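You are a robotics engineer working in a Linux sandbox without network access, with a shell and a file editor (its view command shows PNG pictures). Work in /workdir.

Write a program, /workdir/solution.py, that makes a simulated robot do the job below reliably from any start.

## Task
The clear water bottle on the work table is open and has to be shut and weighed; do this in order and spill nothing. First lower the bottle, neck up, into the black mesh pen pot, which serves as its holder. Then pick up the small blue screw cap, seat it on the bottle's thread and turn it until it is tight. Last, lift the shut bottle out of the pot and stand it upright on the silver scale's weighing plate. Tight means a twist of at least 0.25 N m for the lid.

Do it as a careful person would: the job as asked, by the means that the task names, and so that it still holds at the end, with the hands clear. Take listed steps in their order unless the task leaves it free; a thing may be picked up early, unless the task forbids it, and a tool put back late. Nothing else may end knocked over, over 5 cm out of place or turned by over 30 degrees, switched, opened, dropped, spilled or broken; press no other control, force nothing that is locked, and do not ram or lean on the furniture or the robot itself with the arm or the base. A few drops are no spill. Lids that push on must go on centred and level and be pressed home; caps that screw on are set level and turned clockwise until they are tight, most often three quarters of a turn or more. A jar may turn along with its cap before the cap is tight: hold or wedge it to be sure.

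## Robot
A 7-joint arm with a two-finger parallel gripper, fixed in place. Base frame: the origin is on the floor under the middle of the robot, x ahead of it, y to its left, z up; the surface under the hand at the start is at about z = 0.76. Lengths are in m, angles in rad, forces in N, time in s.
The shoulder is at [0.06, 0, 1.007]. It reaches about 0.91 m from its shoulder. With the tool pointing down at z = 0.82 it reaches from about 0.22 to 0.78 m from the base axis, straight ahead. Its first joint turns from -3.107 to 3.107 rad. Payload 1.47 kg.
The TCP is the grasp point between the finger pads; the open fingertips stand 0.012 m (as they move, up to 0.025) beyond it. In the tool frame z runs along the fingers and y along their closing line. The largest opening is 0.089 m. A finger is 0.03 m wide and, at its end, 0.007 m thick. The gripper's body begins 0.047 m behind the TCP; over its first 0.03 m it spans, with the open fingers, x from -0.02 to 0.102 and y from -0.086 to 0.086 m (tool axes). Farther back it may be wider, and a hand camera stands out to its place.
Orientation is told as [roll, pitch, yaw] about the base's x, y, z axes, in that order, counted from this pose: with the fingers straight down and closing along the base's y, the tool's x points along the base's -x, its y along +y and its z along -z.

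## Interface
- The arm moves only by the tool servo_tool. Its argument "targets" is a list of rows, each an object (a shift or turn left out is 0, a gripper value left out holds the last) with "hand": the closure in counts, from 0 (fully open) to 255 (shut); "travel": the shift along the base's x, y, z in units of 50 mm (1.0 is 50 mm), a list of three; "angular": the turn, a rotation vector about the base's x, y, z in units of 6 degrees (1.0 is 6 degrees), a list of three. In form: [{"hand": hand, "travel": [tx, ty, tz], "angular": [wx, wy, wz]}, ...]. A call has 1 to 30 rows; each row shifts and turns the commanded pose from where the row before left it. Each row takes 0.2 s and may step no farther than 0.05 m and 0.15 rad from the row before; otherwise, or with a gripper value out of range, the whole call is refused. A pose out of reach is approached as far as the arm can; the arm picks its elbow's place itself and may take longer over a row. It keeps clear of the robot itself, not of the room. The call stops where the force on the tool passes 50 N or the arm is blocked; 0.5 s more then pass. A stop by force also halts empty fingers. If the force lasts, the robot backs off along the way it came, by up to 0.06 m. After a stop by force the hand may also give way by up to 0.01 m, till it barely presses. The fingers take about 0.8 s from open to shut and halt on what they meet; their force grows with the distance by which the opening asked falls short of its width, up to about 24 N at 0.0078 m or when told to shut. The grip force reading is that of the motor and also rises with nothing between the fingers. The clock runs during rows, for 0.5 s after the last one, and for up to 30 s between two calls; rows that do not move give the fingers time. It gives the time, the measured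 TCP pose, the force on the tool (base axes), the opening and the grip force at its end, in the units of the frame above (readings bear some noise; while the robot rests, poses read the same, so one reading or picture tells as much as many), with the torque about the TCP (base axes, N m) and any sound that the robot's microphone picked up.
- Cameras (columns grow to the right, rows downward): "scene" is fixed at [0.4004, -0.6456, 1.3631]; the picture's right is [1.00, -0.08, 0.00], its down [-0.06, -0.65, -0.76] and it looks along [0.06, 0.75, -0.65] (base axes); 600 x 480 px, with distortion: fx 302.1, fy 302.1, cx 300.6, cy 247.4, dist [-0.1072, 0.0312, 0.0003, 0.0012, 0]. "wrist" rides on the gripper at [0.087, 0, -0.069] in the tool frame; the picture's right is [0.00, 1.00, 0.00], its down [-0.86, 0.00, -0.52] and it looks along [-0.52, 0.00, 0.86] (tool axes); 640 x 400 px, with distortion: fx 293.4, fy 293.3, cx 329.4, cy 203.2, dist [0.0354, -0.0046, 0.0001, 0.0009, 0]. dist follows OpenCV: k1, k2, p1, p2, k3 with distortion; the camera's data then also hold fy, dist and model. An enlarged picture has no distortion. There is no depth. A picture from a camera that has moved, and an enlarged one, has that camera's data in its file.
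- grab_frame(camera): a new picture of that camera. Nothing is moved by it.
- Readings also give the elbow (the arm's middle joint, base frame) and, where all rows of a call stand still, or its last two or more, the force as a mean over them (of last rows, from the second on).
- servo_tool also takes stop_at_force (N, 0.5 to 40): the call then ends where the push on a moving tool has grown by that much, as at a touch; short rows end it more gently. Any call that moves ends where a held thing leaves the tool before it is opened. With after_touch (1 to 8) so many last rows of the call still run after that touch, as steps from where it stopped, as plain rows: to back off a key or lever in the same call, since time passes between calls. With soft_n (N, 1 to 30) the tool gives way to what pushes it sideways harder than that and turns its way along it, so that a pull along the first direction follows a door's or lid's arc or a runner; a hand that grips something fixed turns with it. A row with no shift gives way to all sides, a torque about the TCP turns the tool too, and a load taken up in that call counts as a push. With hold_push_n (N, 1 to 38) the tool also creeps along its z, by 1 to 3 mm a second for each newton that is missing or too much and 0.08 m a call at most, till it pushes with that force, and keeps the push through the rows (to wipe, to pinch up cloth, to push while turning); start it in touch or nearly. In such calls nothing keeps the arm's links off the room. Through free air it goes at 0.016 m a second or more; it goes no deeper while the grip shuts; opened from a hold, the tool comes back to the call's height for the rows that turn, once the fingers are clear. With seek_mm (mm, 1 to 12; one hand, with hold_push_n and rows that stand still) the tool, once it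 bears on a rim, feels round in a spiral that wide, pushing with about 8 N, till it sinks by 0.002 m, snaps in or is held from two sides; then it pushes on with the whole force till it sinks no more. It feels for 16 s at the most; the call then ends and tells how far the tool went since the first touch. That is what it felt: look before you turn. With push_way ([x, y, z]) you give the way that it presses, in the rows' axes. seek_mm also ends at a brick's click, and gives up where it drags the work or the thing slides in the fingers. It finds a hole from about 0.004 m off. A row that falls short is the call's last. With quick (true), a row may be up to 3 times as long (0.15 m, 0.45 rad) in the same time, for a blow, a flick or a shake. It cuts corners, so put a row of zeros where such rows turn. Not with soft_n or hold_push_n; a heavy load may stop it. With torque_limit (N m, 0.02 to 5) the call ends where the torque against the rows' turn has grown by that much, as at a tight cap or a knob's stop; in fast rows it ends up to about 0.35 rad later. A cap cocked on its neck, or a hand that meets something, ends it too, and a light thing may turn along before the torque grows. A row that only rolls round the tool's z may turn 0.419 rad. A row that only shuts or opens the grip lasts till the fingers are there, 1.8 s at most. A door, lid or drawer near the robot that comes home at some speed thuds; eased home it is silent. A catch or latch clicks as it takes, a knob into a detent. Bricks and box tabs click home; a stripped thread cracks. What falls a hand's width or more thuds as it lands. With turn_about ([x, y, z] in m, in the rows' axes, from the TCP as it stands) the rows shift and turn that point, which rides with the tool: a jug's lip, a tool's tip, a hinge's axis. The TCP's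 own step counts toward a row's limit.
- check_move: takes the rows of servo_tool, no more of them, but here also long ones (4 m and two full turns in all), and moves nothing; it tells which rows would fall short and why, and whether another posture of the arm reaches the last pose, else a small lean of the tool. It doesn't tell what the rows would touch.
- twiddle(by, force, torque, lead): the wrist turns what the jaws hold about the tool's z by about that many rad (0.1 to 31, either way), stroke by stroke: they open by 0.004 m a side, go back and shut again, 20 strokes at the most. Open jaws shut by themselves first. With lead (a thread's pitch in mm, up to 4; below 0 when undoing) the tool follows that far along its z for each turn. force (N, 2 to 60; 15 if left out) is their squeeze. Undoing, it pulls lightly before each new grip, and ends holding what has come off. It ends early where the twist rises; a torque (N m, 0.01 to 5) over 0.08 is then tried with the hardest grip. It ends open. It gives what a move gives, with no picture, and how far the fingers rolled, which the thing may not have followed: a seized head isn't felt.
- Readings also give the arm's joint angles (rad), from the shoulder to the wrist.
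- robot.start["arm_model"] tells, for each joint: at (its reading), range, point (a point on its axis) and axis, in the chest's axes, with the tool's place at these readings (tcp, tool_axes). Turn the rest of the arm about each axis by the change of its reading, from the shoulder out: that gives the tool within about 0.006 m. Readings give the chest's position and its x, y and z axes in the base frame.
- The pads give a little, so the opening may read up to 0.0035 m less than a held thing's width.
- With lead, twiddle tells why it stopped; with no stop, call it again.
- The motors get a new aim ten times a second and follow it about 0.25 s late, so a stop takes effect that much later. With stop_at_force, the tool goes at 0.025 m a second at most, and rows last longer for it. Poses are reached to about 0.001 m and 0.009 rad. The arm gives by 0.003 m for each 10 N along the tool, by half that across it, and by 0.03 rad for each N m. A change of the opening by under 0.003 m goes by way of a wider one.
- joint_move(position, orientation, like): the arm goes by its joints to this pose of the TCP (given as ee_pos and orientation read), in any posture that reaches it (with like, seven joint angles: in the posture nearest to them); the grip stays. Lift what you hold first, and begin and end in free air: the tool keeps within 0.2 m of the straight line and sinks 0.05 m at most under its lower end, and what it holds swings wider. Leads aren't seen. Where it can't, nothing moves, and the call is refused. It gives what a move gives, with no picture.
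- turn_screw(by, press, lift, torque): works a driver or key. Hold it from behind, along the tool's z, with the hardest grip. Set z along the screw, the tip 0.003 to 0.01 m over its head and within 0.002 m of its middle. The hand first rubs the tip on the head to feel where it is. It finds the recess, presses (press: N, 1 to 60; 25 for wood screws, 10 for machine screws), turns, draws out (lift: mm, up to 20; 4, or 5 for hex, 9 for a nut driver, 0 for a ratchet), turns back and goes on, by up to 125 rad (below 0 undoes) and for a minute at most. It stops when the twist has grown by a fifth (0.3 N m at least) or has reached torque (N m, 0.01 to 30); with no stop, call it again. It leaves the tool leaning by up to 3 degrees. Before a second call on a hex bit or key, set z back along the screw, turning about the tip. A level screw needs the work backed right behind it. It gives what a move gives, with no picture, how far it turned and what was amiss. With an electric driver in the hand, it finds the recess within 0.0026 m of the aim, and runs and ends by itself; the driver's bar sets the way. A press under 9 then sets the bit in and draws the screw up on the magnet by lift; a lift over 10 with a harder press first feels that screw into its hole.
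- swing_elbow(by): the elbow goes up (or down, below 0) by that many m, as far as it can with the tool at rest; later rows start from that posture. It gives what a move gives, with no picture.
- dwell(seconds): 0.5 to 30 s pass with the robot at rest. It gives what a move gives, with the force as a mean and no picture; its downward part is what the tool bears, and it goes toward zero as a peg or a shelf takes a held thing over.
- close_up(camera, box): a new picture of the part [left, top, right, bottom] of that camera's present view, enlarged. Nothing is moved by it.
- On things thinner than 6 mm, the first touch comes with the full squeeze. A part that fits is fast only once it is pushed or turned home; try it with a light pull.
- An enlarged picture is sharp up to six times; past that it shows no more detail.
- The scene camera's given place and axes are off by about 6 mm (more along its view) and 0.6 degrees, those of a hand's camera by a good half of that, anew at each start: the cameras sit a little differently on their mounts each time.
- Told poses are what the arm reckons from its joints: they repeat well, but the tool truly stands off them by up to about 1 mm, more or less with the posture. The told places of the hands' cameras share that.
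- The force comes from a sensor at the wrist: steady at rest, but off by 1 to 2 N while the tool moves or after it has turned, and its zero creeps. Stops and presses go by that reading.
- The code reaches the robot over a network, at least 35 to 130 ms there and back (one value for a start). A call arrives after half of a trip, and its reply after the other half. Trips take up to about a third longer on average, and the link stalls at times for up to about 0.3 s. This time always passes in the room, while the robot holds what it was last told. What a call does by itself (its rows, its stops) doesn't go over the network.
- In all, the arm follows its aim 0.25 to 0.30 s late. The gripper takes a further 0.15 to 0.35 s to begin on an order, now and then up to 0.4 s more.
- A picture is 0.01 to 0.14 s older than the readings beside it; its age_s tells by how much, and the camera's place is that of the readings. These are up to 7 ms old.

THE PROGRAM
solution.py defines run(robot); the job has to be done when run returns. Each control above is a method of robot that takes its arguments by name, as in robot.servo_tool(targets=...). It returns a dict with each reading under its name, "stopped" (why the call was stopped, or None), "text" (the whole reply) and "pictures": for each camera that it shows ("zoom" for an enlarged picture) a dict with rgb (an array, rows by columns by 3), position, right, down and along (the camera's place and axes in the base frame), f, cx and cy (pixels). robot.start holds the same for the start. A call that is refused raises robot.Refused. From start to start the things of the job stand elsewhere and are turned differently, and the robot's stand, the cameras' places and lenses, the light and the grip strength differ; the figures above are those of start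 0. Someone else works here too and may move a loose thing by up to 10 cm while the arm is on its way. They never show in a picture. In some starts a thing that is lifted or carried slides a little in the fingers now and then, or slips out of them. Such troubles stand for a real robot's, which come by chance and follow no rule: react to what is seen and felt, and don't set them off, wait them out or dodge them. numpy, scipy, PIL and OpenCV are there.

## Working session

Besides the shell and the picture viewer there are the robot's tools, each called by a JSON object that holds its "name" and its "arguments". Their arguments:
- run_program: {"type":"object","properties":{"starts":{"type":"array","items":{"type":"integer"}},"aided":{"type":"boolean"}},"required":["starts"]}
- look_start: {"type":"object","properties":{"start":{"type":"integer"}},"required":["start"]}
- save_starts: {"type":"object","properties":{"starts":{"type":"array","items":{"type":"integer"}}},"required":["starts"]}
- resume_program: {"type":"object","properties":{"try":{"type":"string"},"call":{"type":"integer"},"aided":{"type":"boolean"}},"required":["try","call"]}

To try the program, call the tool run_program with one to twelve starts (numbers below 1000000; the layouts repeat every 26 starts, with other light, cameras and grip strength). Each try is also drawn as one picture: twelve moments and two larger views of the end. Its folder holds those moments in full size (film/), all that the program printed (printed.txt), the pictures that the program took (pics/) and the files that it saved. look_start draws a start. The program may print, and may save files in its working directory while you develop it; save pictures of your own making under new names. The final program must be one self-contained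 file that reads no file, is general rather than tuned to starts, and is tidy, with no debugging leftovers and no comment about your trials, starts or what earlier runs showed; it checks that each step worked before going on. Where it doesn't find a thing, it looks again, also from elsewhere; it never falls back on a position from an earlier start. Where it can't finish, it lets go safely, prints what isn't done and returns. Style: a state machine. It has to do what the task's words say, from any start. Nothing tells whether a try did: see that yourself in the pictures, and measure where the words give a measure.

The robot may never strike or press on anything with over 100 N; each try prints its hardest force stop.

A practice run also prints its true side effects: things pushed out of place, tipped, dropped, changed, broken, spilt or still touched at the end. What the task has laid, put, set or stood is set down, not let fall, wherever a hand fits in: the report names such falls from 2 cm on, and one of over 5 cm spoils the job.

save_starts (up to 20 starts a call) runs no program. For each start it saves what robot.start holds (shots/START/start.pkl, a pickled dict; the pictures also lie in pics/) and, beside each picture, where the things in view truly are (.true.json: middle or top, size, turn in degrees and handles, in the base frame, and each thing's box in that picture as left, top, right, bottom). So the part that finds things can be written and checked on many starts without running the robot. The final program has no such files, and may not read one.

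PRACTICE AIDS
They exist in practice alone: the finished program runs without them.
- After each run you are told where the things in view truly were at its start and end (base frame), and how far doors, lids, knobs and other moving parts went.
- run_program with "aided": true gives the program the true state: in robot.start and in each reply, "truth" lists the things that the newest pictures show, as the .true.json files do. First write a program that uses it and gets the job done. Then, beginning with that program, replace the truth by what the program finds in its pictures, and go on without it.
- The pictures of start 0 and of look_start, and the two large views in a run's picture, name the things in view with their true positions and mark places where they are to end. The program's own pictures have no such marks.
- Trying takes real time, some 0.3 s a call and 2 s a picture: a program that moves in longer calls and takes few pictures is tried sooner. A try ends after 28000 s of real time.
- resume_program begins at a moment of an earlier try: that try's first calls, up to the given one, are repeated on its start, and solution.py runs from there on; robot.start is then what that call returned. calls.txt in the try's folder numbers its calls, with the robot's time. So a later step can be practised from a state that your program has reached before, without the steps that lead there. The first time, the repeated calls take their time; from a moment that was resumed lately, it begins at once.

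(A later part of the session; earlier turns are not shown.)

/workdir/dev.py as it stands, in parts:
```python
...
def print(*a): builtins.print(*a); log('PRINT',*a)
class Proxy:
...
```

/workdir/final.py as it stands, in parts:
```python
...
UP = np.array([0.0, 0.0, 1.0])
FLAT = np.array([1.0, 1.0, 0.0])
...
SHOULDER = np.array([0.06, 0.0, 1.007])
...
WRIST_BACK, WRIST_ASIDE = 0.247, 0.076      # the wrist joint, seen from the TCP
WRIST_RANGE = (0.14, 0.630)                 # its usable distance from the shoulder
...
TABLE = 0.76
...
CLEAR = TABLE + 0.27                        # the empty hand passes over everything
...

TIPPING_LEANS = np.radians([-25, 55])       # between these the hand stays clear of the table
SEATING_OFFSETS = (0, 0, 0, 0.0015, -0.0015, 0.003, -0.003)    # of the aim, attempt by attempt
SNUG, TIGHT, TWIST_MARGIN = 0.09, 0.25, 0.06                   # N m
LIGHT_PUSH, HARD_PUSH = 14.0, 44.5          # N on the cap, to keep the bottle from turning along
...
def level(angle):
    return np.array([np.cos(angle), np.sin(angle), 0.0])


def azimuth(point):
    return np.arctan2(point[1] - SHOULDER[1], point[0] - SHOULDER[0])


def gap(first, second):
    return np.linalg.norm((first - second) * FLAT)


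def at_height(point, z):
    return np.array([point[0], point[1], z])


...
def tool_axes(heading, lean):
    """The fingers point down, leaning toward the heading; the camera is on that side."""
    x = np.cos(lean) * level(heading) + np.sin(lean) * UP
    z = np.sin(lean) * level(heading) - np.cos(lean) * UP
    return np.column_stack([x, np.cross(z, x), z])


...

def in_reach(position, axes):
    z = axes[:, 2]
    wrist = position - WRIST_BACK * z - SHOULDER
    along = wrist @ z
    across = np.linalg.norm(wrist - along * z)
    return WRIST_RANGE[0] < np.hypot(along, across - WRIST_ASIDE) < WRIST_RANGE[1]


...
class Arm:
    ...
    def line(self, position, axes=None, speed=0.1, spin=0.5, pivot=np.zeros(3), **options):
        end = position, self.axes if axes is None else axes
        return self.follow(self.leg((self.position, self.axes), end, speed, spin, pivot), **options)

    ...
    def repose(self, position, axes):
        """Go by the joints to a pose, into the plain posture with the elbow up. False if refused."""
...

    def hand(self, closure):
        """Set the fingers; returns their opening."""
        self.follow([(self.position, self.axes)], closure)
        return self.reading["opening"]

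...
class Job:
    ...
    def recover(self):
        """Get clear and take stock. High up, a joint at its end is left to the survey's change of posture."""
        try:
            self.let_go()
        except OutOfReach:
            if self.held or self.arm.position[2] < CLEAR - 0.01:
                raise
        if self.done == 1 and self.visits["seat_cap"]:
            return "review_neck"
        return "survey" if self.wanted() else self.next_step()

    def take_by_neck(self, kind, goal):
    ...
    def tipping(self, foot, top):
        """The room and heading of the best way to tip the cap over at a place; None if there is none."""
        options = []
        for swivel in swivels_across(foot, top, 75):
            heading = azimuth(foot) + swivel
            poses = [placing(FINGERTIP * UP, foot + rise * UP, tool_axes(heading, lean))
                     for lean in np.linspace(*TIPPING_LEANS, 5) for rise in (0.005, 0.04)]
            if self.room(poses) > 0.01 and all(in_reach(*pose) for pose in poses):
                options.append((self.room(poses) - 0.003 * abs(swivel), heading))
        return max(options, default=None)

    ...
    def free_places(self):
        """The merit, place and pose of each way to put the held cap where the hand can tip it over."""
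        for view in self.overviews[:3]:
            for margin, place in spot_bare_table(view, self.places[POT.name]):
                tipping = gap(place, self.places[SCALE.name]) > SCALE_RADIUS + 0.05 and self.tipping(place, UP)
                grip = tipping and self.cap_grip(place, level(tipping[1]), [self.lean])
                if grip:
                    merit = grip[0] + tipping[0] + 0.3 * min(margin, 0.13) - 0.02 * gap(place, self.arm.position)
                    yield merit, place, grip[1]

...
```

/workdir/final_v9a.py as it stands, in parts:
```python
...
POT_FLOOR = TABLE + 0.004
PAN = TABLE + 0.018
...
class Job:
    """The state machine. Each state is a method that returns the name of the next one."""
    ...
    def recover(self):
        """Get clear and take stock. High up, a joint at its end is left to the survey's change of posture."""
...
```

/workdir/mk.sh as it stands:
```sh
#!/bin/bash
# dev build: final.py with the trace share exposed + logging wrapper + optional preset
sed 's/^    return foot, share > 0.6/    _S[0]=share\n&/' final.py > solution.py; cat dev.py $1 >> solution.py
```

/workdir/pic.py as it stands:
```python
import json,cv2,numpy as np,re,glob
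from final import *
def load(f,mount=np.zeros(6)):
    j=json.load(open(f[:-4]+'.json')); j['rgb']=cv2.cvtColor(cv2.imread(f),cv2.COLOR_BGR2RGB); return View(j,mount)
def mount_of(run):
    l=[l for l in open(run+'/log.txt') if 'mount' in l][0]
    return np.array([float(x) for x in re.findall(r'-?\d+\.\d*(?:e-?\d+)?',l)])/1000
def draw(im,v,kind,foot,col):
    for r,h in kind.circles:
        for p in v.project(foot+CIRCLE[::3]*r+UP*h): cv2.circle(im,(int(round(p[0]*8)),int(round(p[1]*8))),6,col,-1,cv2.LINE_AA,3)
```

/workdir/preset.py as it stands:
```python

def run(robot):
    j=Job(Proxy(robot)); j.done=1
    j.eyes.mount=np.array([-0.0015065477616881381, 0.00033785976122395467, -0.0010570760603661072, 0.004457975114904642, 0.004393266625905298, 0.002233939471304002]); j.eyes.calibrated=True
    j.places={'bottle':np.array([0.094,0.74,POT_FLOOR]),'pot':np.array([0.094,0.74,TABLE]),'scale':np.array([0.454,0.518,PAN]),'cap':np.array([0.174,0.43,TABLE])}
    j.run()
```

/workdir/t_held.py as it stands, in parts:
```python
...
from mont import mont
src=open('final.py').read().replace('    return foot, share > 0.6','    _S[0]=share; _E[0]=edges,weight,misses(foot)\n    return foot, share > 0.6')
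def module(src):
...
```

```bash
cd /workdir && python - <<'E'
s=open('final.py').read()
def rep(a,b):
    global s
    assert s.count(a)==1,(s.count(a),a)
    s=s.replace(a,b)
rep('''def in_reach(position, axes):
    z = axes[:, 2]
    wrist = position - WRIST_BACK * z - SHOULDER
    along = wrist @ z
    across = np.linalg.norm(wrist - along * z)
    return WRIST_RANGE[0] < np.hypot(along, across - WRIST_ASIDE) < WRIST_RANGE[1]
''','''def wrist_room(position, axes):
    """How far the wrist keeps from the nearer end of its range."""
    z = axes[:, 2]
    wrist = position - WRIST_BACK * z - SHOULDER
    along = wrist @ z
    distance = np.hypot(along, np.linalg.norm(wrist - along * z) - WRIST_ASIDE)
    return min(distance - WRIST_RANGE[0], WRIST_RANGE[1] - distance)


def in_reach(position, axes):
    return wrist_room(position, axes) > 0
''')
rep('''TIPPING_LEANS = np.radians([-25, 55])       # between these the hand stays clear of the table
''','''TIPPING_LEANS = np.radians([-25, 55])       # between these the hand stays clear of the table
TIPPING_SWIVEL = 0.8                        # at which a steep lean swings the elbow away from the mast
''')
rep('''                     for lean in np.linspace(*TIPPING_LEANS, 5) for rise in (0.005, 0.04)]
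            if self.room(poses) > 0.01 and all(in_reach(*pose) for pose in poses):
                options.append((self.room(poses) - 0.003 * abs(swivel), heading))
''','''                     for lean in np.linspace(*TIPPING_LEANS, 5) for rise in (0.005, 0.06)]
            room = min(self.room(poses), *(wrist_room(*pose) for pose in poses))
            if room > 0.01:
                options.append((room - 0.004 * abs(swivel - TIPPING_SWIVEL), heading))
''')
rep('''merit = grip[0] + tipping[0] + 0.3''','''merit = grip[0] + 3 * tipping[0] + 0.3''')
open('final.py','w').write(s)
E
cat > t_dest.py <<'E'
from pic import *
import sys,t_mast,final,types,time,pickle
from multiprocessing import Pool
L=t_mast.L
def one(R):
    s=int(R.split('start')[1])%26; F=sorted(glob.glob(f'{R}/pics/*wrist.png'))[1:3]
    j=t_mast.job(final,L[s]); j.places['pot']=at_height(L[s]['en pot'],TABLE); j.overviews=[load(f) for f in F]
    j.arm=types.SimpleNamespace(position=L[s]['lid']); out=f'L{s:2d}'; rng=np.random.default_rng(0)
    for lean in (0.0,0.5,TIPPING_LEANS[1]):
        j.lean=lean
        t=time.process_time(); o=sorted(j.free_places(),key=lambda o:-o[0]); t=time.process_time()-t
        if not o: out+=' | none'; continue
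        m,p,(pos,ax)=o[0]; tp=j.tipping(p,UP); head=np.arctan2(ax[1,0],ax[0,0])
        ok=np.mean([bool(j.tipping(p+rng.normal(0,0.004,3)*FLAT,level(head+rng.normal(0,0.08)))) for _ in range(30)])
        out+=f' | n{len(o):3d} r{gap(p,SHOULDER):.2f} az{np.degrees(azimuth(p)):4.0f} sw{np.degrees(tp[1]-azimuth(p)):4.0f}/{(np.degrees(head-azimuth(p))+180)%360-180:4.0f} room{tp[0]*1000:3.0f} ok{ok:.2f}'
    return s,out+f' t{t:.1f}'
if __name__=='__main__':
    runs=sorted(sum([glob.glob(f'runs/{p}*') for p in ('049','052','053','047','043')],[]))
    by={}
    for r in runs: by.setdefault(int(r.split('start')[1])%26,r)
    with Pool(4) as P:
        for s,o in sorted(P.map(one,by.values())): print(o)
E
python t_dest.py
```

```text
L 0 | n 80 r0.38 az -15 sw  45/  45 room 30 ok1.00 | n 84 r0.38 az -15 sw  45/  45 room 30 ok1.00 | n 84 r0.38 az -15 sw  45/  45 room 30 ok0.97 t1.9
L 1 | n 61 r0.42 az  35 sw  45/  45 room 30 ok1.00 | n 62 r0.42 az  35 sw  45/  45 room 30 ok1.00 | n 62 r0.42 az  35 sw  45/  45 room 30 ok1.00 t1.4
L 2 | n 44 r0.43 az  83 sw  30/  30 room 29 ok1.00 | n 44 r0.43 az  83 sw  30/  30 room 29 ok1.00 | n 41 r0.43 az  83 sw  30/  30 room 29 ok1.00 t1.2
L 3 | n 68 r0.36 az -15 sw  45/  45 room 30 ok1.00 | n 68 r0.36 az -15 sw  45/  45 room 30 ok0.97 | n 68 r0.36 az -15 sw  45/  45 room 30 ok0.97 t1.7
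L 4 | n 95 r0.43 az -22 sw  45/  45 room 30 ok1.00 | n 95 r0.43 az -22 sw  45/  45 room 30 ok1.00 | n 95 r0.43 az -22 sw  45/  45 room 30 ok1.00 t1.5
L 5 | n 69 r0.47 az  80 sw  45/  45 room 30 ok1.00 | n 69 r0.47 az  80 sw  45/  45 room 30 ok0.97 | n 69 r0.47 az  80 sw  45/  45 room 30 ok1.00 t1.4
L 6 | n 15 r0.41 az  77 sw   0/   0 room 26 ok0.67 | n 15 r0.41 az  77 sw   0/   0 room 26 ok0.67 | n 17 r0.41 az  77 sw   0/   0 room 26 ok0.70 t1.1
L 7 | n 51 r0.44 az  76 sw  45/  45 room 30 ok1.00 | n 51 r0.44 az  76 sw  45/  45 room 30 ok1.00 | n 46 r0.44 az  76 sw  45/  45 room 30 ok1.00 t1.4
L 8 | n 62 r0.31 az -20 sw  60/  60 room 29 ok1.00 | n 71 r0.31 az -20 sw  60/  60 room 29 ok1.00 | n 71 r0.31 az -20 sw  60/  60 room 29 ok0.97 t1.7
L 9 | n 28 r0.42 az  98 sw   0/   0 room 27 ok0.63 | n 28 r0.42 az  98 sw   0/   0 room 27 ok0.63 | n 25 r0.42 az  98 sw   0/   0 room 27 ok0.63 t1.5
L12 | n 70 r0.55 az -14 sw  30/  30 room 29 ok1.00 | n 80 r0.55 az -14 sw  30/  30 room 29 ok0.97 | n 80 r0.55 az -14 sw  30/  30 room 29 ok0.97 t1.7
L13 | n 86 r0.58 az  90 sw  45/  45 room 30 ok1.00 | n 86 r0.58 az  90 sw  45/  45 room 30 ok0.97 | n 83 r0.58 az  90 sw  45/  45 room 30 ok1.00 t1.4
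L14 | n 58 r0.43 az  75 sw  45/  45 room 30 ok1.00 | n 58 r0.43 az  75 sw  45/  45 room 30 ok1.00 | n 58 r0.43 az  75 sw  45/  45 room 30 ok1.00 t1.5
L15 | n 41 r0.46 az  92 sw  15/  15 room 28 ok1.00 | n 41 r0.46 az  92 sw  15/  15 room 28 ok0.97 | n 39 r0.46 az  92 sw  15/  15 room 28 ok1.00 t1.4
L16 | n 63 r0.42 az  81 sw  30/  30 room 29 ok1.00 | n 63 r0.42 az  81 sw  30/  30 room 29 ok1.00 | n 63 r0.42 az  81 sw  30/  30 room 29 ok1.00 t1.6
L17 | n 63 r0.30 az -14 sw  60/  60 room 29 ok1.00 | n 71 r0.30 az -14 sw  60/  60 room 29 ok1.00 | n 71 r0.30 az -14 sw  60/  60 room 29 ok0.97 t1.8
L18 | n 55 r0.37 az   4 sw  45/  45 room 30 ok1.00 | n 59 r0.37 az   4 sw  45/  45 room 30 ok1.00 | n 59 r0.37 az   4 sw  45/  45 room 30 ok0.97 t1.4
L19 | n 69 r0.41 az  34 sw  45/  45 room 30 ok1.00 | n 69 r0.41 az  34 sw  45/  45 room 30 ok1.00 | n 69 r0.41 az  34 sw  45/  45 room 30 ok0.97 t1.4
L20 | n 64 r0.51 az  68 sw  45/  45 room 30 ok1.00 | n 66 r0.51 az  68 sw  45/  45 room 30 ok1.00 | n 66 r0.51 az  68 sw  45/  45 room 30 ok1.00 t1.1
L21 | n 44 r0.44 az  90 sw  15/  15 room 28 ok1.00 | n 44 r0.44 az  90 sw  15/  15 room 28 ok1.00 | n 44 r0.44 az  90 sw  15/  15 room 28 ok0.97 t1.6
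L22 | n 84 r0.36 az -17 sw  45/  45 room 30 ok1.00 | n 84 r0.36 az -17 sw  45/  45 room 30 ok0.97 | n 84 r0.36 az -17 sw  45/  45 room 30 ok0.97 t1.9
L23 | n 91 r0.35 az  -0 sw  45/  45 room 30 ok1.00 | n 93 r0.35 az  -0 sw  45/  45 room 30 ok0.93 | n 93 r0.35 az  -0 sw  45/  45 room 30 ok0.90 t1.6
L24 | n 23 r0.46 az  86 sw  30/  30 room 29 ok1.00 | n 23 r0.46 az  86 sw  30/  30 room 29 ok0.97 | n 20 r0.46 az  86 sw  30/  30 room 29 ok1.00 t1.3
L25 | n 84 r0.44 az  75 sw  45/  45 room 30 ok1.00 | n 84 r0.44 az  75 sw  45/  45 room 30 ok1.00 | n 84 r0.44 az  75 sw  45/  45 room 30 ok1.00 t1.1
```

```bash
cd /workdir && sed -i 's/room - 0.004 \* abs(swivel - TIPPING_SWIVEL)/room - 0.01 * abs(swivel - TIPPING_SWIVEL)/' final.py && python t_dest.py | cut -c1-60; sed -n 40,70p t_mast.py
```

```text
L 0 | n 80 r0.38 az -15 sw  45/  45 room 30 ok1.00 | n 84 r0
L 1 | n 61 r0.42 az  35 sw  45/  45 room 30 ok1.00 | n 62 r0
L 2 | n 44 r0.43 az  83 sw  30/  30 room 27 ok1.00 | n 44 r0
L 3 | n 68 r0.36 az -15 sw  45/  45 room 30 ok1.00 | n 68 r0
L 4 | n 95 r0.43 az -22 sw  45/  45 room 30 ok1.00 | n 95 r0
L 5 | n 69 r0.47 az  80 sw  45/  45 room 30 ok1.00 | n 69 r0
L 6 | n 15 r0.41 az  77 sw   0/   0 room 21 ok0.67 | n 15 r0
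L 7 | n 51 r0.44 az  76 sw  45/  45 room 30 ok1.00 | n 51 r0
L 8 | n 62 r0.36 az   0 sw  45/  45 room 30 ok1.00 | n 71 r0
L 9 | n 28 r0.42 az  98 sw   0/   0 room 22 ok0.63 | n 28 r0
L12 | n 70 r0.34 az -23 sw  45/  45 room 28 ok0.90 | n 80 r0
L13 | n 86 r0.58 az  90 sw  45/  45 room 30 ok1.00 | n 86 r0
L14 | n 58 r0.43 az  75 sw  45/  45 room 30 ok1.00 | n 58 r0
L15 | n 41 r0.46 az  92 sw  15/  15 room 25 ok1.00 | n 41 r0
L16 | n 63 r0.42 az  81 sw  30/  30 room 27 ok1.00 | n 63 r0
L17 | n 63 r0.37 az  -1 sw  45/  45 room 30 ok1.00 | n 71 r0
L18 | n 55 r0.37 az   4 sw  45/  45 room 30 ok1.00 | n 59 r0
L19 | n 69 r0.41 az  34 sw  45/  45 room 30 ok1.00 | n 69 r0
L20 | n 64 r0.51 az  68 sw  45/  45 room 30 ok1.00 | n 66 r0
L21 | n 44 r0.44 az  85 sw  30/  30 room 27 ok1.00 | n 44 r0
L22 | n 84 r0.36 az -17 sw  45/  45 room 30 ok1.00 | n 84 r0
L23 | n 91 r0.35 az  -0 sw  45/  45 room 30 ok1.00 | n 93 r0
L24 | n 23 r0.46 az  86 sw  30/  30 room 27 ok1.00 | n 23 r0
L25 | n 84 r0.44 az  75 sw  45/  45 room 30 ok1.00 | n 84 r0
    gs=[]
    for M in (O,N):
        j=job(M,T); c={}; r=[plan(M,j,p,t,c) for p,t in cases]
        g=j.cap_grip(j.first_places[2],M.UP,j.screwing_lean()+np.radians([0,6,12])); gs.append(g)
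        out+=' | '+' '.join(f'{k} {r.count(k):2d}' for k in('direct','move','none','noplace'))+f' free0 {free(M,j,0.0,c):2d} free55 {free(M,j,M.TIPPING_LEANS[1],c):2d}'
    return out+' same first grip '+str(np.allclose(gs[0][1][1],gs[1][1][1]))
if __name__=='__main__':
    print(N.elbow_room(np.array([0.1573,0.5629,0.8281]),N.Rotation.from_euler('xyz',[-0.004,0.958,-2.288]).as_matrix()@N.TOOL_AT_ZERO))
    with Pool(4) as P: print('\n'.join(P.map(one,sorted(L))))
```

```bash
cd /workdir && python - <<'E'
s=open('final.py').read()
def rep(a,b):
    global s
    assert s.count(a)==1,(s.count(a),a)
    s=s.replace(a,b)
rep('''        except OutOfReach:
            if self.held or self.arm.position[2] < CLEAR - 0.01:
                raise
''','''        except OutOfReach:
            if self.held:
                raise
            if self.arm.position[2] < CLEAR - 0.01:
                self.arm.unfold()
                return "recover"
''')
rep('''    def hand(self, closure):
''','''    def unfold(self):
        """Near the robot, point the fingers straight down; a steep lean folds the arm to its end there."""
        if gap(self.position, SHOULDER) < 0.45:
            heading = azimuth(self.position)
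            self.line(self.position + 0.02 * level(heading) + 0.01 * UP, tool_axes(heading, 0))

    def hand(self, closure):
''')
open('final.py','w').write(s)
E
grep -n "mount" runs/058_start3001/log.txt; grep -m3 TRUE runs/058_start3001/log.txt; cat mkpreset.py
```

```text
35:    mount [-2.8897  0.719  -9.2524  0.174   1.4026  0.0417]
      TRUE bottle [0.034, 0.519, 0.866] y160.0 t0 ; en pot [0.156, 0.546, 0.809] y40.0 t0 ; le pan [0.38, 0.474, 0.778] y0.0 tNone ; lid [0.1, 0.386, 0.766] y0.0 t0
      TRUE bottle [0.035, 0.519, 0.867] y160.0 t0
      TRUE bottle [0.035, 0.519, 0.881] y160.0 t0
# mkpreset.py run bottle_xy pot_xy scale_xy cap_xy : preset that goes on from "bottle in pot, cap loose"
import sys
from pic import *
run=sys.argv[1]; b,p,s,c=[np.array(eval(a)) for a in sys.argv[2:6]]
zs=sorted(glob.glob(f'runs/{run}/pics/*zoom.png'))[1:5]; si=[]
for f in zs:
    v=load(f); w=load(sorted(g for g in glob.glob(f'runs/{run}/pics/*wrist.png') if g<f)[-1])
    g=spot_bottle(Plan(w,np.array([*b,TABLE]),0.1))[0][1]
    foot,ok=trace(v,BOTTLE,g,0.004); print(f,ok,foot)
    if ok: si.append((v,middle_of(BOTTLE,foot)))
e=Eyes(None); e.calibrate(si); print(e.mount*1000)
open('preset.py','w').write(f'''
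def run(robot):
    j=Job(Proxy(robot)); j.done=1
    j.eyes.mount=np.array({e.mount.tolist()}); j.eyes.calibrated=True
    j.places={{'bottle':np.array([{p[0]},{p[1]},POT_FLOOR]),'pot':np.array([{p[0]},{p[1]},TABLE]),'scale':np.array([{s[0]},{s[1]},PAN]),'cap':np.array([{c[0]},{c[1]},TABLE])}}
    j.run()
''')
```

```bash
cd /workdir && cat > preset3001.py <<'E'

def run(robot):
    j=Job(Proxy(robot)); j.done=1
    j.eyes.mount=np.array([-2.8897,0.719,-9.2524,0.174,1.4026,0.0417])/1000; j.eyes.calibrated=True
    j.places={'bottle':np.array([0.156,0.546,POT_FLOOR]),'pot':np.array([0.156,0.546,TABLE]),'scale':np.array([0.38,0.474,PAN]),'cap':np.array([0.036,0.356,TABLE])}
    for _ in range(5):
        try:
            if j.recover()!='recover': break
        except Setback as e: print('recover',e)
    j.run()
E
./mk.sh preset3001.py; sed -n 100,110p runs/058_start3001/calls.txt | cut -c1-150
```

```text
100 136.9 s servo_tool
101 138.4 s servo_tool
102 140.1 s servo_tool
103 141.3 s servo_tool
104 144.6 s servo_tool
105 146.1 s servo_tool
106 147.3 s servo_tool
107 148.9 s servo_tool
108 149.7 s servo_tool
109 150.7 s servo_tool
110 151.6 s servo_tool
```

{"name": "resume_program", "arguments": {"try": "058_start3001", "call": 107, "aided": true}}

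```text
start 3001: the program ran to its end; ended at 387 s after 172 calls; force stops 0; side effects: none; picture: runs/059_start3001/film.png
truly, at the start (base frame, m): water bottle middle [0.034, 0.519, 0.866], turned 160.0 degrees; pen pot middle [0.156, 0.546, 0.809], turned 40.0 degrees; kitchen scale pan top [0.38, 0.474, 0.778], turned 0.0 degrees; lid middle [0.1, 0.386, 0.766], turned 0.0 degrees; kraft box right lip tab middle [-0.093, 0.719, 0.821], turned to 90.0 degrees (shut 90.0, open 0.0)
truly, at the end (base frame, m): water bottle middle [0.377, 0.476, 0.884], turned 74.0 degrees; pen pot middle [0.156, 0.549, 0.809], turned 36.0 degrees; kitchen scale pan top [0.38, 0.474, 0.778], turned 0.0 degrees; lid middle [0.377, 0.476, 0.988], turned 65.0 degrees; kitchen scale middle [0.38, 0.456, 0.769], turned 0.0 degrees; kitchen scale tare button middle [0.435, 0.37, 0.779], slid to -0.0 (shut 0.0, open 0.002); top blank left front flap middle [0.638, 0.556, 0.783], turned to -0.0 degrees (shut 90.0, open 0.0); eleventh blank left front flap middle [0.63, 0.557, 0.775], turned to -0.0 degrees (shut 90.0, open 0.0); nineteenth blank left front flap middle [0.623, 0.557, 0.769], turned to -0.0 degrees (shut 90.0, open 0.0); twenty-sixth blank left front flap middle [0.616, 0.556, 0.763], turned to 0.0 degrees (shut 90.0, open 0.0); fifteenth blank left front flap middle [0.628, 0.558, 0.772], turned to -0.0 degrees (shut 90.0, open 0.0); twenty-second blank left front flap middle [0.62, 0.558, 0.767], turned to -0.0 degrees (shut 90.0, open 0.0); twenty-ninth blank left front flap middle [0.617, 0.548, 0.761], turned to 0.0 degrees (shut 90.0, open 0.0)
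truly, parts that move: kraft box right lip tab turns from 90 (shut) to 0 (open) degrees: 90 at the start, 90 to 90 on the way, 90 at the end; kraft box right lid flap turns from 90 (shut) to 0 (open) degrees: 77 at the start, 77 to 77 on the way, 77 at the end; kraft box lid lip turns from 90 (shut) to 0 (open) degrees: 79 at the start, 79 to 79 on the way, 79 at the end; kraft box right side wall turns from 90 (shut) to 0 (open) degrees: 90 at the start, 90 to 90 on the way, 90 at the end; kraft box front wall turns from 90 (shut) to 0 (open) degrees: 90.5 at the start, 90.5 to 90.5 on the way, 90.5 at the end; kraft box lid turns from 90 (shut) to 0 (open) degrees: 90.6 at the start, 90.6 to 90.6 on the way, 90.6 at the end; kitchen scale tare button slides from 0 (shut) to 2 (open) mm: -0 at the start, -0 to -0 on the way, -0 at the end; kraft box right front flap turns from 90 (shut) to 0 (open) degrees: 90 at the start, 90 to 90 on the way, 90 at the end
recover a pose is out of reach
recover a pose is out of reach
recover a pose is out of reach
recover a pose is out of reach
recover a pose is out of reach
Done: the bottle is shut tight and stands on the scale.
```

```bash
cd /workdir && head -40 runs/059_start3001/log.txt | cut -c1-330; grep "STATE\|PRINT" runs/059_start3001/log.txt | tr '\n' ' '; python t_tips.py 059
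```

```text
      TRUE bottle [0.155, 0.549, 0.87] y147.0 t0 ; en pot [0.156, 0.546, 0.809] y40.0 t0 ; le pan [0.38, 0.474, 0.778] y0.0 tNone ; lid [0.034, 0.375, 0.766] y34.0 t180
STATE recover
  1 servo n1  t=150 p=[0.0371 0.3366 0.812 ] o=[-0.003  0.792 -1.506] F=[0.1 0.2 0.1] T=[-0.04  0.    0.  ] w=0.054 g=0.1 E=[-0.005  0.111  1.275] Q=[ 2.4   0.3  -0.8   3.16 -0.19 -1.05  0.24]
  2 servo n4  t=151 p=[0.0374 0.3365 0.8227] o=[-0.005  0.792 -1.504] F=[ 0.2 -0.2  0. ] T=[0.03 0.02 0.01] w=0.054 g=0.1 E=[-0.061  0.088  1.264] Q=[ 2.86  0.46 -1.33  3.16 -0.43 -1.04  0.5 ] out of reach, approached as far as the arm can: row 2 (row 2: the arm would meet the robot's body; s
  3 servo n8  t=152 p=[0.0374 0.3383 0.8236] o=[ 0.002  0.735 -1.499] F=[0.2 0.1 0. ] T=[-0.01  0.03  0.01] w=0.054 g=0.1 E=[-0.067  0.062  1.269] Q=[ 3.06  0.47 -1.6   3.14 -0.6  -0.9   0.61] out of reach, approached as far as the arm can: row 2 (row 2: the arm would meet the robot's body; s
PRINT recover a pose is out of reach
STATE recover
  4 servo n1  t=153 p=[0.0373 0.3384 0.8236] o=[ 0.     0.735 -1.499] F=[ 0.1  0.2 -0.1] T=[0.   0.02 0.  ] w=0.054 g=0.0 E=[-0.066  0.062  1.269] Q=[ 3.06  0.47 -1.6   3.14 -0.6  -0.9   0.61]
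  5 servo n4  t=154 p=[0.0373 0.3383 0.8236] o=[ 0.002  0.735 -1.499] F=[0.1 0.1 0. ] T=[0.   0.02 0.  ] w=0.054 g=0.0 E=[-0.066  0.062  1.269] Q=[ 3.06  0.47 -1.6   3.14 -0.6  -0.9   0.61] out of reach, approached as far as the arm can: row 1 (row 1: the arm would meet the robot's body; s
  6 servo n8  t=154 p=[0.0373 0.3383 0.8236] o=[ 0.002  0.735 -1.499] F=[0.1 0.1 0. ] T=[-0.01  0.03  0.  ] w=0.054 g=0.1 E=[-0.066  0.062  1.269] Q=[ 3.06  0.47 -1.6   3.14 -0.6  -0.9   0.61] out of reach, approached as far as the arm can: row 1 (row 1: the arm would meet the robot's body; s
PRINT recover a pose is out of reach
STATE recover
  7 servo n1  t=155 p=[0.0373 0.3383 0.8236] o=[ 0.002  0.735 -1.499] F=[0.2 0.1 0. ] T=[-0.02  0.02  0.  ] w=0.054 g=0.2 E=[-0.066  0.062  1.269] Q=[ 3.06  0.47 -1.6   3.14 -0.6  -0.9   0.61]
  8 servo n4  t=156 p=[0.0373 0.3383 0.8236] o=[ 0.002  0.735 -1.499] F=[0.  0.1 0.1] T=[-0.03  0.01 -0.01] w=0.054 g=0.1 E=[-0.066  0.062  1.269] Q=[ 3.06  0.47 -1.6   3.14 -0.6  -0.9   0.61] out of reach, approached as far as the arm can: row 1 (row 1: the arm would meet the robot's body; s
  9 servo n8  t=157 p=[0.0373 0.3383 0.8236] o=[ 0.002  0.735 -1.499] F=[-0.1  0.1  0. ] T=[-0.02  0.   -0.03] w=0.054 g=0.0 E=[-0.066  0.062  1.269] Q=[ 3.06  0.47 -1.6   3.14 -0.6  -0.9   0.61] out of reach, approached as far as the arm can: row 1 (row 1: the arm would meet the robot's body; s
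PRINT recover a pose is out of reach
STATE recover
  10 servo n1  t=158 p=[0.0373 0.3383 0.8236] o=[ 0.002  0.735 -1.499] F=[0.  0.2 0.1] T=[-0.03  0.   -0.02] w=0.054 g=0.0 E=[-0.066  0.062  1.269] Q=[ 3.06  0.47 -1.6   3.14 -0.6  -0.9   0.61]
  11 servo n4  t=158 p=[0.0373 0.3383 0.8236] o=[ 0.002  0.735 -1.499] F=[0.  0.2 0. ] T=[-0.01  0.01 -0.01] w=0.054 g=0.0 E=[-0.066  0.062  1.269] Q=[ 3.06  0.47 -1.6   3.14 -0.6  -0.9   0.61] out of reach, approached as far as the arm can: row 1 (row 1: the arm would meet the robot's body; s
  12 servo n8  t=159 p=[0.0373 0.3383 0.8236] o=[ 0.002  0.735 -1.499] F=[ 0.1  0.3 -0.1] T=[-0.02  0.01 -0.01] w=0.054 g=0.0 E=[-0.066  0.062  1.269] Q=[ 3.06  0.47 -1.6   3.14 -0.6  -0.9   0.61] out of reach, approached as far as the arm can: row 1 (row 1: the arm would meet the robot's body; s
PRINT recover a pose is out of reach
STATE recover
  13 servo n1  t=160 p=[0.0373 0.3383 0.8236] o=[ 0.002  0.735 -1.499] F=[0.1 0.2 0.2] T=[-0.04  0.01 -0.01] w=0.054 g=0.1 E=[-0.066  0.062  1.269] Q=[ 3.06  0.47 -1.6   3.14 -0.6  -0.9   0.61]
  14 servo n4  t=161 p=[0.0373 0.3383 0.8236] o=[ 0.002  0.735 -1.499] F=[0.1 0.2 0.1] T=[-0.04  0.01  0.  ] w=0.054 g=0.1 E=[-0.066  0.062  1.269] Q=[ 3.06  0.47 -1.6   3.14 -0.6  -0.9   0.61] out of reach, approached as far as the arm can: row 1 (row 1: the arm would meet the robot's body; s
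  15 servo n8  t=162 p=[0.0373 0.3383 0.8236] o=[ 0.002  0.735 -1.499] F=[-0.1  0.2  0.1] T=[-0.03 -0.01 -0.03] w=0.054 g=0.0 E=[-0.066  0.062  1.269] Q=[ 3.06  0.47 -1.6   3.14 -0.6  -0.9   0.61] out of reach, approached as far as the arm can: row 1 (row 1: the arm would meet the robot's body; s
PRINT recover a pose is out of reach
STATE survey
  16 joint n0  t=165 p=[0.1977 0.3541 1.2805] o=[-0.005  0.62  -1.941] F=[ 0.3  0.4 -0.2] T=[-0.02  0.04 -0.06] w=0.054 g=0.1 E=[ 0.006 -0.124  1.272] Q=[ 1.17 -0.65  0.01  1.95  0.03  1.22 -0.02]
    spot cap 0.30@[0.066 0.418] 0.12@[0.13 0.61]
  18 servo n5  t=167 p=[0.0675 0.3797 1.28  ] o=[ 0.006  0.618 -1.589] F=[ 0.2  0.4 -0.2] T=[-0.02  0.04 -0.02] w=0.054 g=0.1 E=[ 0.019 -0.132  1.271] Q=[ 1.31 -0.66  0.13  1.95  0.15  1.23 -0.12]
    spot cap 1.41@[0.062 0.412] 0.19@[-0.378  0.134]
STATE take_cap
  20 servo n8  t=170 p=[0.0619 0.412  1.0303] o=[-0.004  0.    -1.578] F=[ 0.   0.8 -0.2] T=[-0.08  0.05 -0.13] w=0.054 g=0.1 E=[ 0.043 -0.014  1.304] Q=[ 1.29 -0.23  0.25  2.1   0.06  1.27 -0.05]
    spot cap 1.30@[0.062 0.41 ] 0.01@[-0.108  0.212]
    trace cap guess [0.062 0.41  0.76 ] -> [0.0614 0.4084 0.7597] share 1.00 0.78
    trace cap guess [0.062 0.41  0.76 ] -> [0.0614 0.4095 0.7598] share 1.00 1.00
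STATE tip_cap
  23 servo n3  t=171 p=[0.0616 0.4097 1.0304] o=[-0.004  0.002 -1.312] F=[0.2 0.7 0.3] T=[-0.07  0.08 -0.11] w=0.054 g=0.0 E=[ 0.043 -0.016  1.304] Q=[ 1.31 -0.24  0.23  2.1   0.06  1.27 -0.31]
  24 servo n7  t=173 p=[0.0616 0.4096 0.8355] o=[-0.004  0.002 -1.314] F=[0.4 0.5 0.4] T=[-0.03  0.12 -0.12] w=0.054 g=0.0 E=[0.062 0.057 1.299] Q=[ 1.28  0.02  0.28  2.44 -0.    0.68 -0.26]
    spot cap 1.37@[0.061 0.409] 0.03@[-0.089  0.257]
STATE recover PRINT recover a pose is out of reach STATE recover PRINT recover a pose is out of reach STATE recover PRINT recover a pose is out of reach STATE recover PRINT recover a pose is out of reach STATE recover PRINT recover a pose is out of reach STATE survey STATE take_cap STATE tip_cap STATE recover STATE survey STATE take_cap STATE tip_cap STATE recover STATE survey STATE take_cap STATE seat_cap STATE start_thread STATE run_down STATE tighten STATE take_shut_bottle STATE onto_scale STATE check PRINT Done: the bottle is shut tight and stands on the scale. runs/059_start3001 tip_cap rad 0.39 az 89 swivel 16 lean 55 wd 0.164 mast 0.183 model 0.370 Q [ 1.35 -0.19  0.12  2.84  2.51  0.52 -2.77] | min mast 0.152 
runs/059_start3001 tip_cap rad 0.39 az 89 swivel 16 lean 55 wd 0.169 mast 0.182 model 0.376 Q [ 1.29 -0.17  0.18  2.83  2.51  0.55 -2.77] | min mast 0.153 
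```

```bash
cd /workdir && python - <<'E'
s=open('final.py').read()
def rep(a,b):
    global s
    assert s.count(a)==1,(s.count(a),a)
    s=s.replace(a,b)
rep('''            if self.held:
                raise
            if self.arm.position[2] < CLEAR - 0.01:
                self.arm.unfold()
                return "recover"
''','''            if self.held or (self.arm.position[2] < CLEAR - 0.01 and not self.arm.unfold()):
                raise
''')
rep('''        """Near the robot, point the fingers straight down; a steep lean folds the arm to its end there."""
        if gap(self.position, SHOULDER) < 0.45:
            heading = azimuth(self.position)
            self.line(self.position + 0.02 * level(heading) + 0.01 * UP, tool_axes(heading, 0))
''','''        """Go up by the joints from near the robot, where a steep lean folds the arm to its end. True if done."""
        return (gap(self.position, SHOULDER) < 0.45
                and self.repose(at_height(self.position, CLEAR), tool_axes(azimuth(self.position), 0)))
''')
open('final.py','w').write(s)
E
./mk.sh preset3001.py
```

```text
(no output)
```

{"name": "resume_program", "arguments": {"try": "058_start3001", "call": 107, "aided": true}}

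```text
start 3001: the program ran to its end; ended at 381 s after 161 calls; force stops 0; side effects: none; picture: runs/060_start3001/film.png
truly, at the start (base frame, m): water bottle middle [0.034, 0.519, 0.866], turned 160.0 degrees; pen pot middle [0.156, 0.546, 0.809], turned 40.0 degrees; kitchen scale pan top [0.38, 0.474, 0.778], turned 0.0 degrees; lid middle [0.1, 0.386, 0.766], turned 0.0 degrees; kraft box right lip tab middle [-0.093, 0.719, 0.821], turned to 90.0 degrees (shut 90.0, open 0.0)
truly, at the end (base frame, m): water bottle middle [0.378, 0.474, 0.884], turned 83.0 degrees; pen pot middle [0.156, 0.549, 0.809], turned 36.0 degrees; kitchen scale pan top [0.38, 0.474, 0.778], turned 0.0 degrees; lid middle [0.378, 0.474, 0.988], turned 116.0 degrees; kitchen scale middle [0.38, 0.456, 0.769], turned 0.0 degrees; kitchen scale tare button middle [0.435, 0.37, 0.779], slid to -0.0 (shut 0.0, open 0.002); top blank left front flap middle [0.638, 0.556, 0.783], turned to -0.0 degrees (shut 90.0, open 0.0); eleventh blank left front flap middle [0.63, 0.557, 0.775], turned to -0.0 degrees (shut 90.0, open 0.0); nineteenth blank left front flap middle [0.623, 0.557, 0.769], turned to -0.0 degrees (shut 90.0, open 0.0); twenty-sixth blank left front flap middle [0.616, 0.556, 0.763], turned to 0.0 degrees (shut 90.0, open 0.0); fifteenth blank left front flap middle [0.628, 0.558, 0.772], turned to -0.0 degrees (shut 90.0, open 0.0); twenty-second blank left front flap middle [0.62, 0.558, 0.767], turned to -0.0 degrees (shut 90.0, open 0.0); twenty-ninth blank left front flap middle [0.617, 0.548, 0.761], turned to 0.0 degrees (shut 90.0, open 0.0)
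truly, parts that move: kraft box right lip tab turns from 90 (shut) to 0 (open) degrees: 90 at the start, 90 to 90 on the way, 90 at the end; kitchen scale tare button slides from 0 (shut) to 2 (open) mm: -0 at the start, -0 to -0 on the way, -0 at the end; kraft box lid lip turns from 90 (shut) to 0 (open) degrees: 79 at the start, 79 to 79 on the way, 79 at the end; kraft box front wall turns from 90 (shut) to 0 (open) degrees: 90.5 at the start, 90.5 to 90.5 on the way, 90.5 at the end; kraft box right lid flap turns from 90 (shut) to 0 (open) degrees: 77 at the start, 77 to 77 on the way, 77 at the end; kraft box right side wall turns from 90 (shut) to 0 (open) degrees: 90 at the start, 90 to 90 on the way, 90 at the end; kraft box lid turns from 90 (shut) to 0 (open) degrees: 90.6 at the start, 90.6 to 90.6 on the way, 90.6 at the end; kraft box right front flap turns from 90 (shut) to 0 (open) degrees: 90 at the start, 90 to 90 on the way, 90 at the end
Done: the bottle is shut tight and stands on the scale.
```

```bash
cd /workdir; head -14 runs/060_start3001/log.txt | cut -c1-300; grep "STATE\|PRINT" runs/060_start3001/log.txt | tr '\n' ' '; echo; python t_tips.py 060; diff final_v9a.py final.py
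```

```text
      TRUE bottle [0.155, 0.549, 0.87] y147.0 t0 ; en pot [0.156, 0.546, 0.809] y40.0 t0 ; le pan [0.38, 0.474, 0.778] y0.0 tNone ; lid [0.034, 0.375, 0.766] y34.0 t180
STATE recover
  1 servo n1  t=150 p=[0.0371 0.3366 0.812 ] o=[-0.003  0.792 -1.506] F=[-0.2  0.3 -0.1] T=[-0.02 -0.02 -0.03] w=0.054 g=0.1 E=[-0.005  0.111  1.275] Q=[ 2.4   0.3  -0.8   3.16 -0.19 -1.05  0.24]
  2 servo n4  t=151 p=[0.0369 0.3364 0.8225] o=[-0.003  0.794 -1.508] F=[ 0.1  0.  -0.2] T=[ 0.02  0.   -0.01] w=0.054 g=0.1 E=[-0.061  0.087  1.264] Q=[ 2.86  0.46 -1.32  3.16 -0.41 -1.04  0.5 ] out of reach, approached as far as the arm can: row 2 (row 2: the arm would meet the robot's body; s
  3 joint n0  t=154 p=[0.0368 0.3369 1.0305] o=[ 0.     0.004 -1.504] F=[0.4 0.5 0.1] T=[-0.06  0.1  -0.14] w=0.054 g=0.1 E=[ 0.06  -0.09   1.291] Q=[ 1.59 -0.48  0.04  2.32  0.02  1.31 -0.02]
      TRUE lid [0.063, 0.392, 0.766] y29.0 t180
STATE survey
  4 joint n0  t=156 p=[0.1969 0.3544 1.2796] o=[ 0.002  0.62  -1.942] F=[0.5 0.2 0. ] T=[-0.02  0.06 -0.04] w=0.054 g=0.1 E=[ 0.005 -0.124  1.272] Q=[ 1.17 -0.65  0.02  1.96  0.02  1.22 -0.01]
    spot cap 0.09@[-0.346  0.786] 0.08@[-0.312  0.902]
  6 servo n5  t=159 p=[0.0676 0.38   1.2803] o=[-0.002  0.621 -1.594] F=[ 0.1  0.1 -0.2] T=[ 0.02  0.02 -0.03] w=0.054 g=0.1 E=[ 0.019 -0.132  1.271] Q=[ 1.31 -0.66  0.12  1.95  0.15  1.23 -0.12]
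    spot cap 1.36@[0.064 0.396] 0.21@[-0.378  0.132]
STATE take_cap
  8 servo n8  t=162 p=[0.0642 0.3963 1.0301] o=[ 0.     0.002 -1.585] F=[0.6 0.3 0.2] T=[-0.01  0.12 -0.15] w=0.054 g=0.1 E=[ 0.038 -0.03   1.302] Q=[ 1.29 -0.29  0.24  2.15  0.07  1.27 -0.06]
    spot cap 1.29@[0.064 0.394] 0.01@[-0.108  0.224]
STATE recover STATE survey STATE take_cap STATE tip_cap STATE recover STATE survey STATE take_cap STATE tip_cap STATE recover STATE survey STATE take_cap STATE seat_cap STATE start_thread STATE run_down STATE tighten STATE take_shut_bottle STATE onto_scale STATE check PRINT Done: the bottle is shut tight and stands on the scale. 
runs/060_start3001 tip_cap rad 0.37 az 89 swivel 16 lean 55 wd 0.174 mast 0.183 model 0.435 Q [ 1.43 -0.01 -0.03  2.88  2.61  0.71 -2.97] | min mast 0.152 
runs/060_start3001 tip_cap rad 0.38 az 88 swivel 17 lean 55 wd 0.171 mast 0.189 model 0.420 Q [ 1.37 -0.06  0.03  2.86  2.54  0.66 -2.9 ] | min mast 0.154 
51a52
> TIPPING_SWIVEL = 0.8                        # at which a steep lean swings the elbow away from the mast
115c116,117
< def in_reach(position, axes):
---
> def wrist_room(position, axes):
>     """How far the wrist keeps from the nearer end of its range."""
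119,120c121,126
<     across = np.linalg.norm(wrist - along * z)
<     return WRIST_RANGE[0] < np.hypot(along, across - WRIST_ASIDE) < WRIST_RANGE[1]
---
>     distance = np.hypot(along, np.linalg.norm(wrist - along * z) - WRIST_ASIDE)
>     return min(distance - WRIST_RANGE[0], WRIST_RANGE[1] - distance)
> 
> 
> def in_reach(position, axes):
>     return wrist_room(position, axes) > 0
610a617,621
>     def unfold(self):
>         """Go up by the joints from near the robot, where a steep lean folds the arm to its end. True if done."""
>         return (gap(self.position, SHOULDER) < 0.45
>                 and self.repose(at_height(self.position, CLEAR), tool_axes(azimuth(self.position), 0)))
> 
844c855
<             if self.held or self.arm.position[2] < CLEAR - 0.01:
---
>             if self.held or (self.arm.position[2] < CLEAR - 0.01 and not self.arm.unfold()):
934,936c945,948
<                      for lean in np.linspace(*TIPPING_LEANS, 5) for rise in (0.005, 0.04)]
<             if self.room(poses) > 0.01 and all(in_reach(*pose) for pose in poses):
<                 options.append((self.room(poses) - 0.003 * abs(swivel), heading))
---
>                      for lean in np.linspace(*TIPPING_LEANS, 5) for rise in (0.005, 0.06)]
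>             room = min(self.room(poses), *(wrist_room(*pose) for pose in poses))
>             if room > 0.01:
>                 options.append((room - 0.01 * abs(swivel - TIPPING_SWIVEL), heading))
994c1006
<                     merit = grip[0] + tipping[0] + 0.3 * min(margin, 0.13) - 0.02 * gap(place, self.arm.position)
---
>                     merit = grip[0] + 3 * tipping[0] + 0.3 * min(margin, 0.13) - 0.02 * gap(place, self.arm.position)
```

View /workdir/runs/060_start3001/film.png

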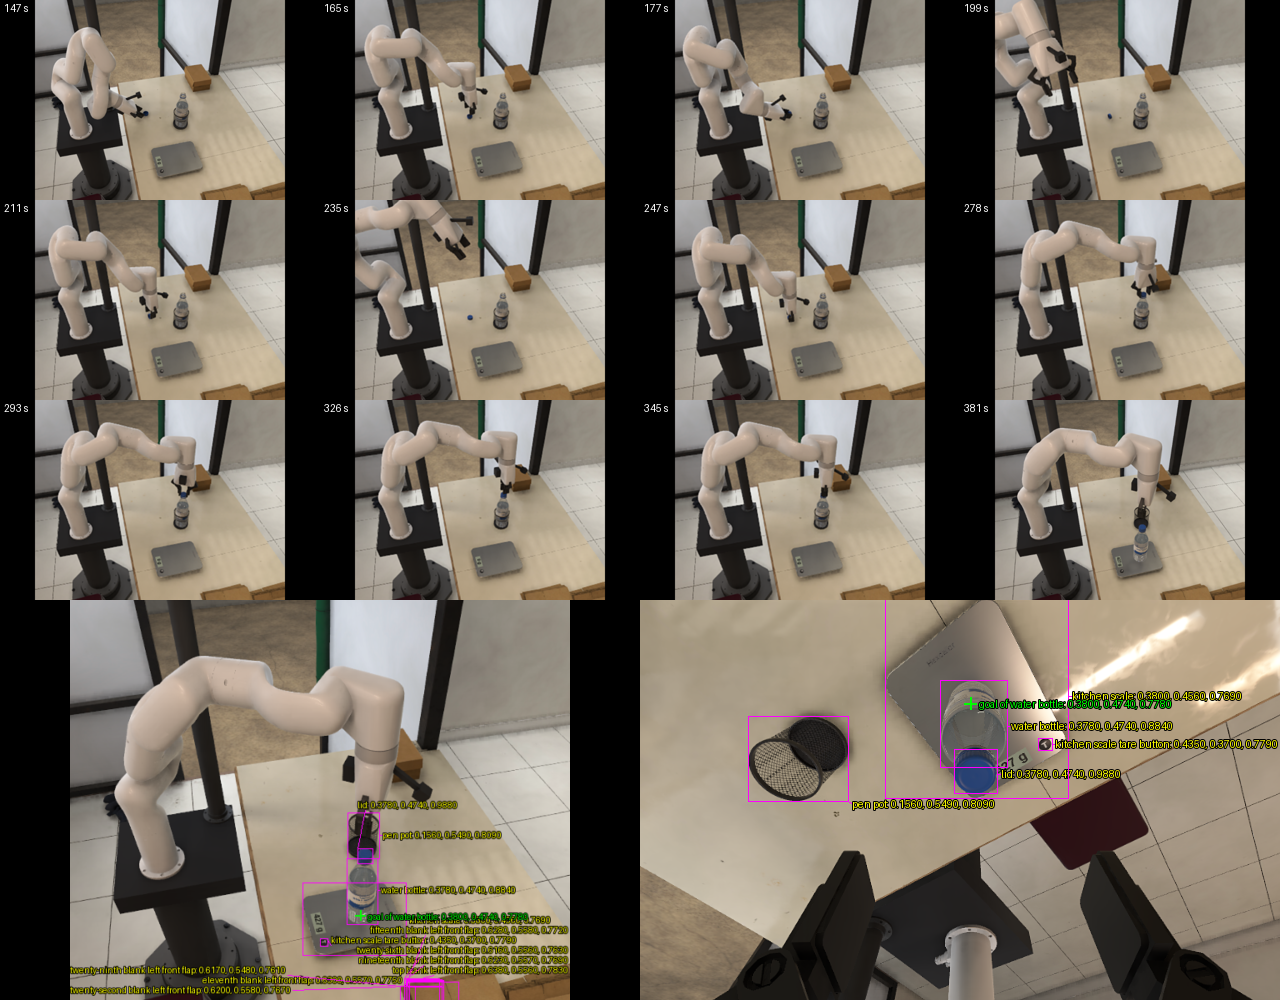

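```bash
cd /workdir && ./mk.sh preset_force.py && tail -8 solution.py
```

```text
_take=Job.take_cap
def _forced(self):
    n=self.visits['take_cap']
    if n<=2:
        log('STATE take_cap'); self.inspect(CAP); return ('move_cap','tip_cap')[n-1]
    return _take(self)
Job.take_cap=_forced
```

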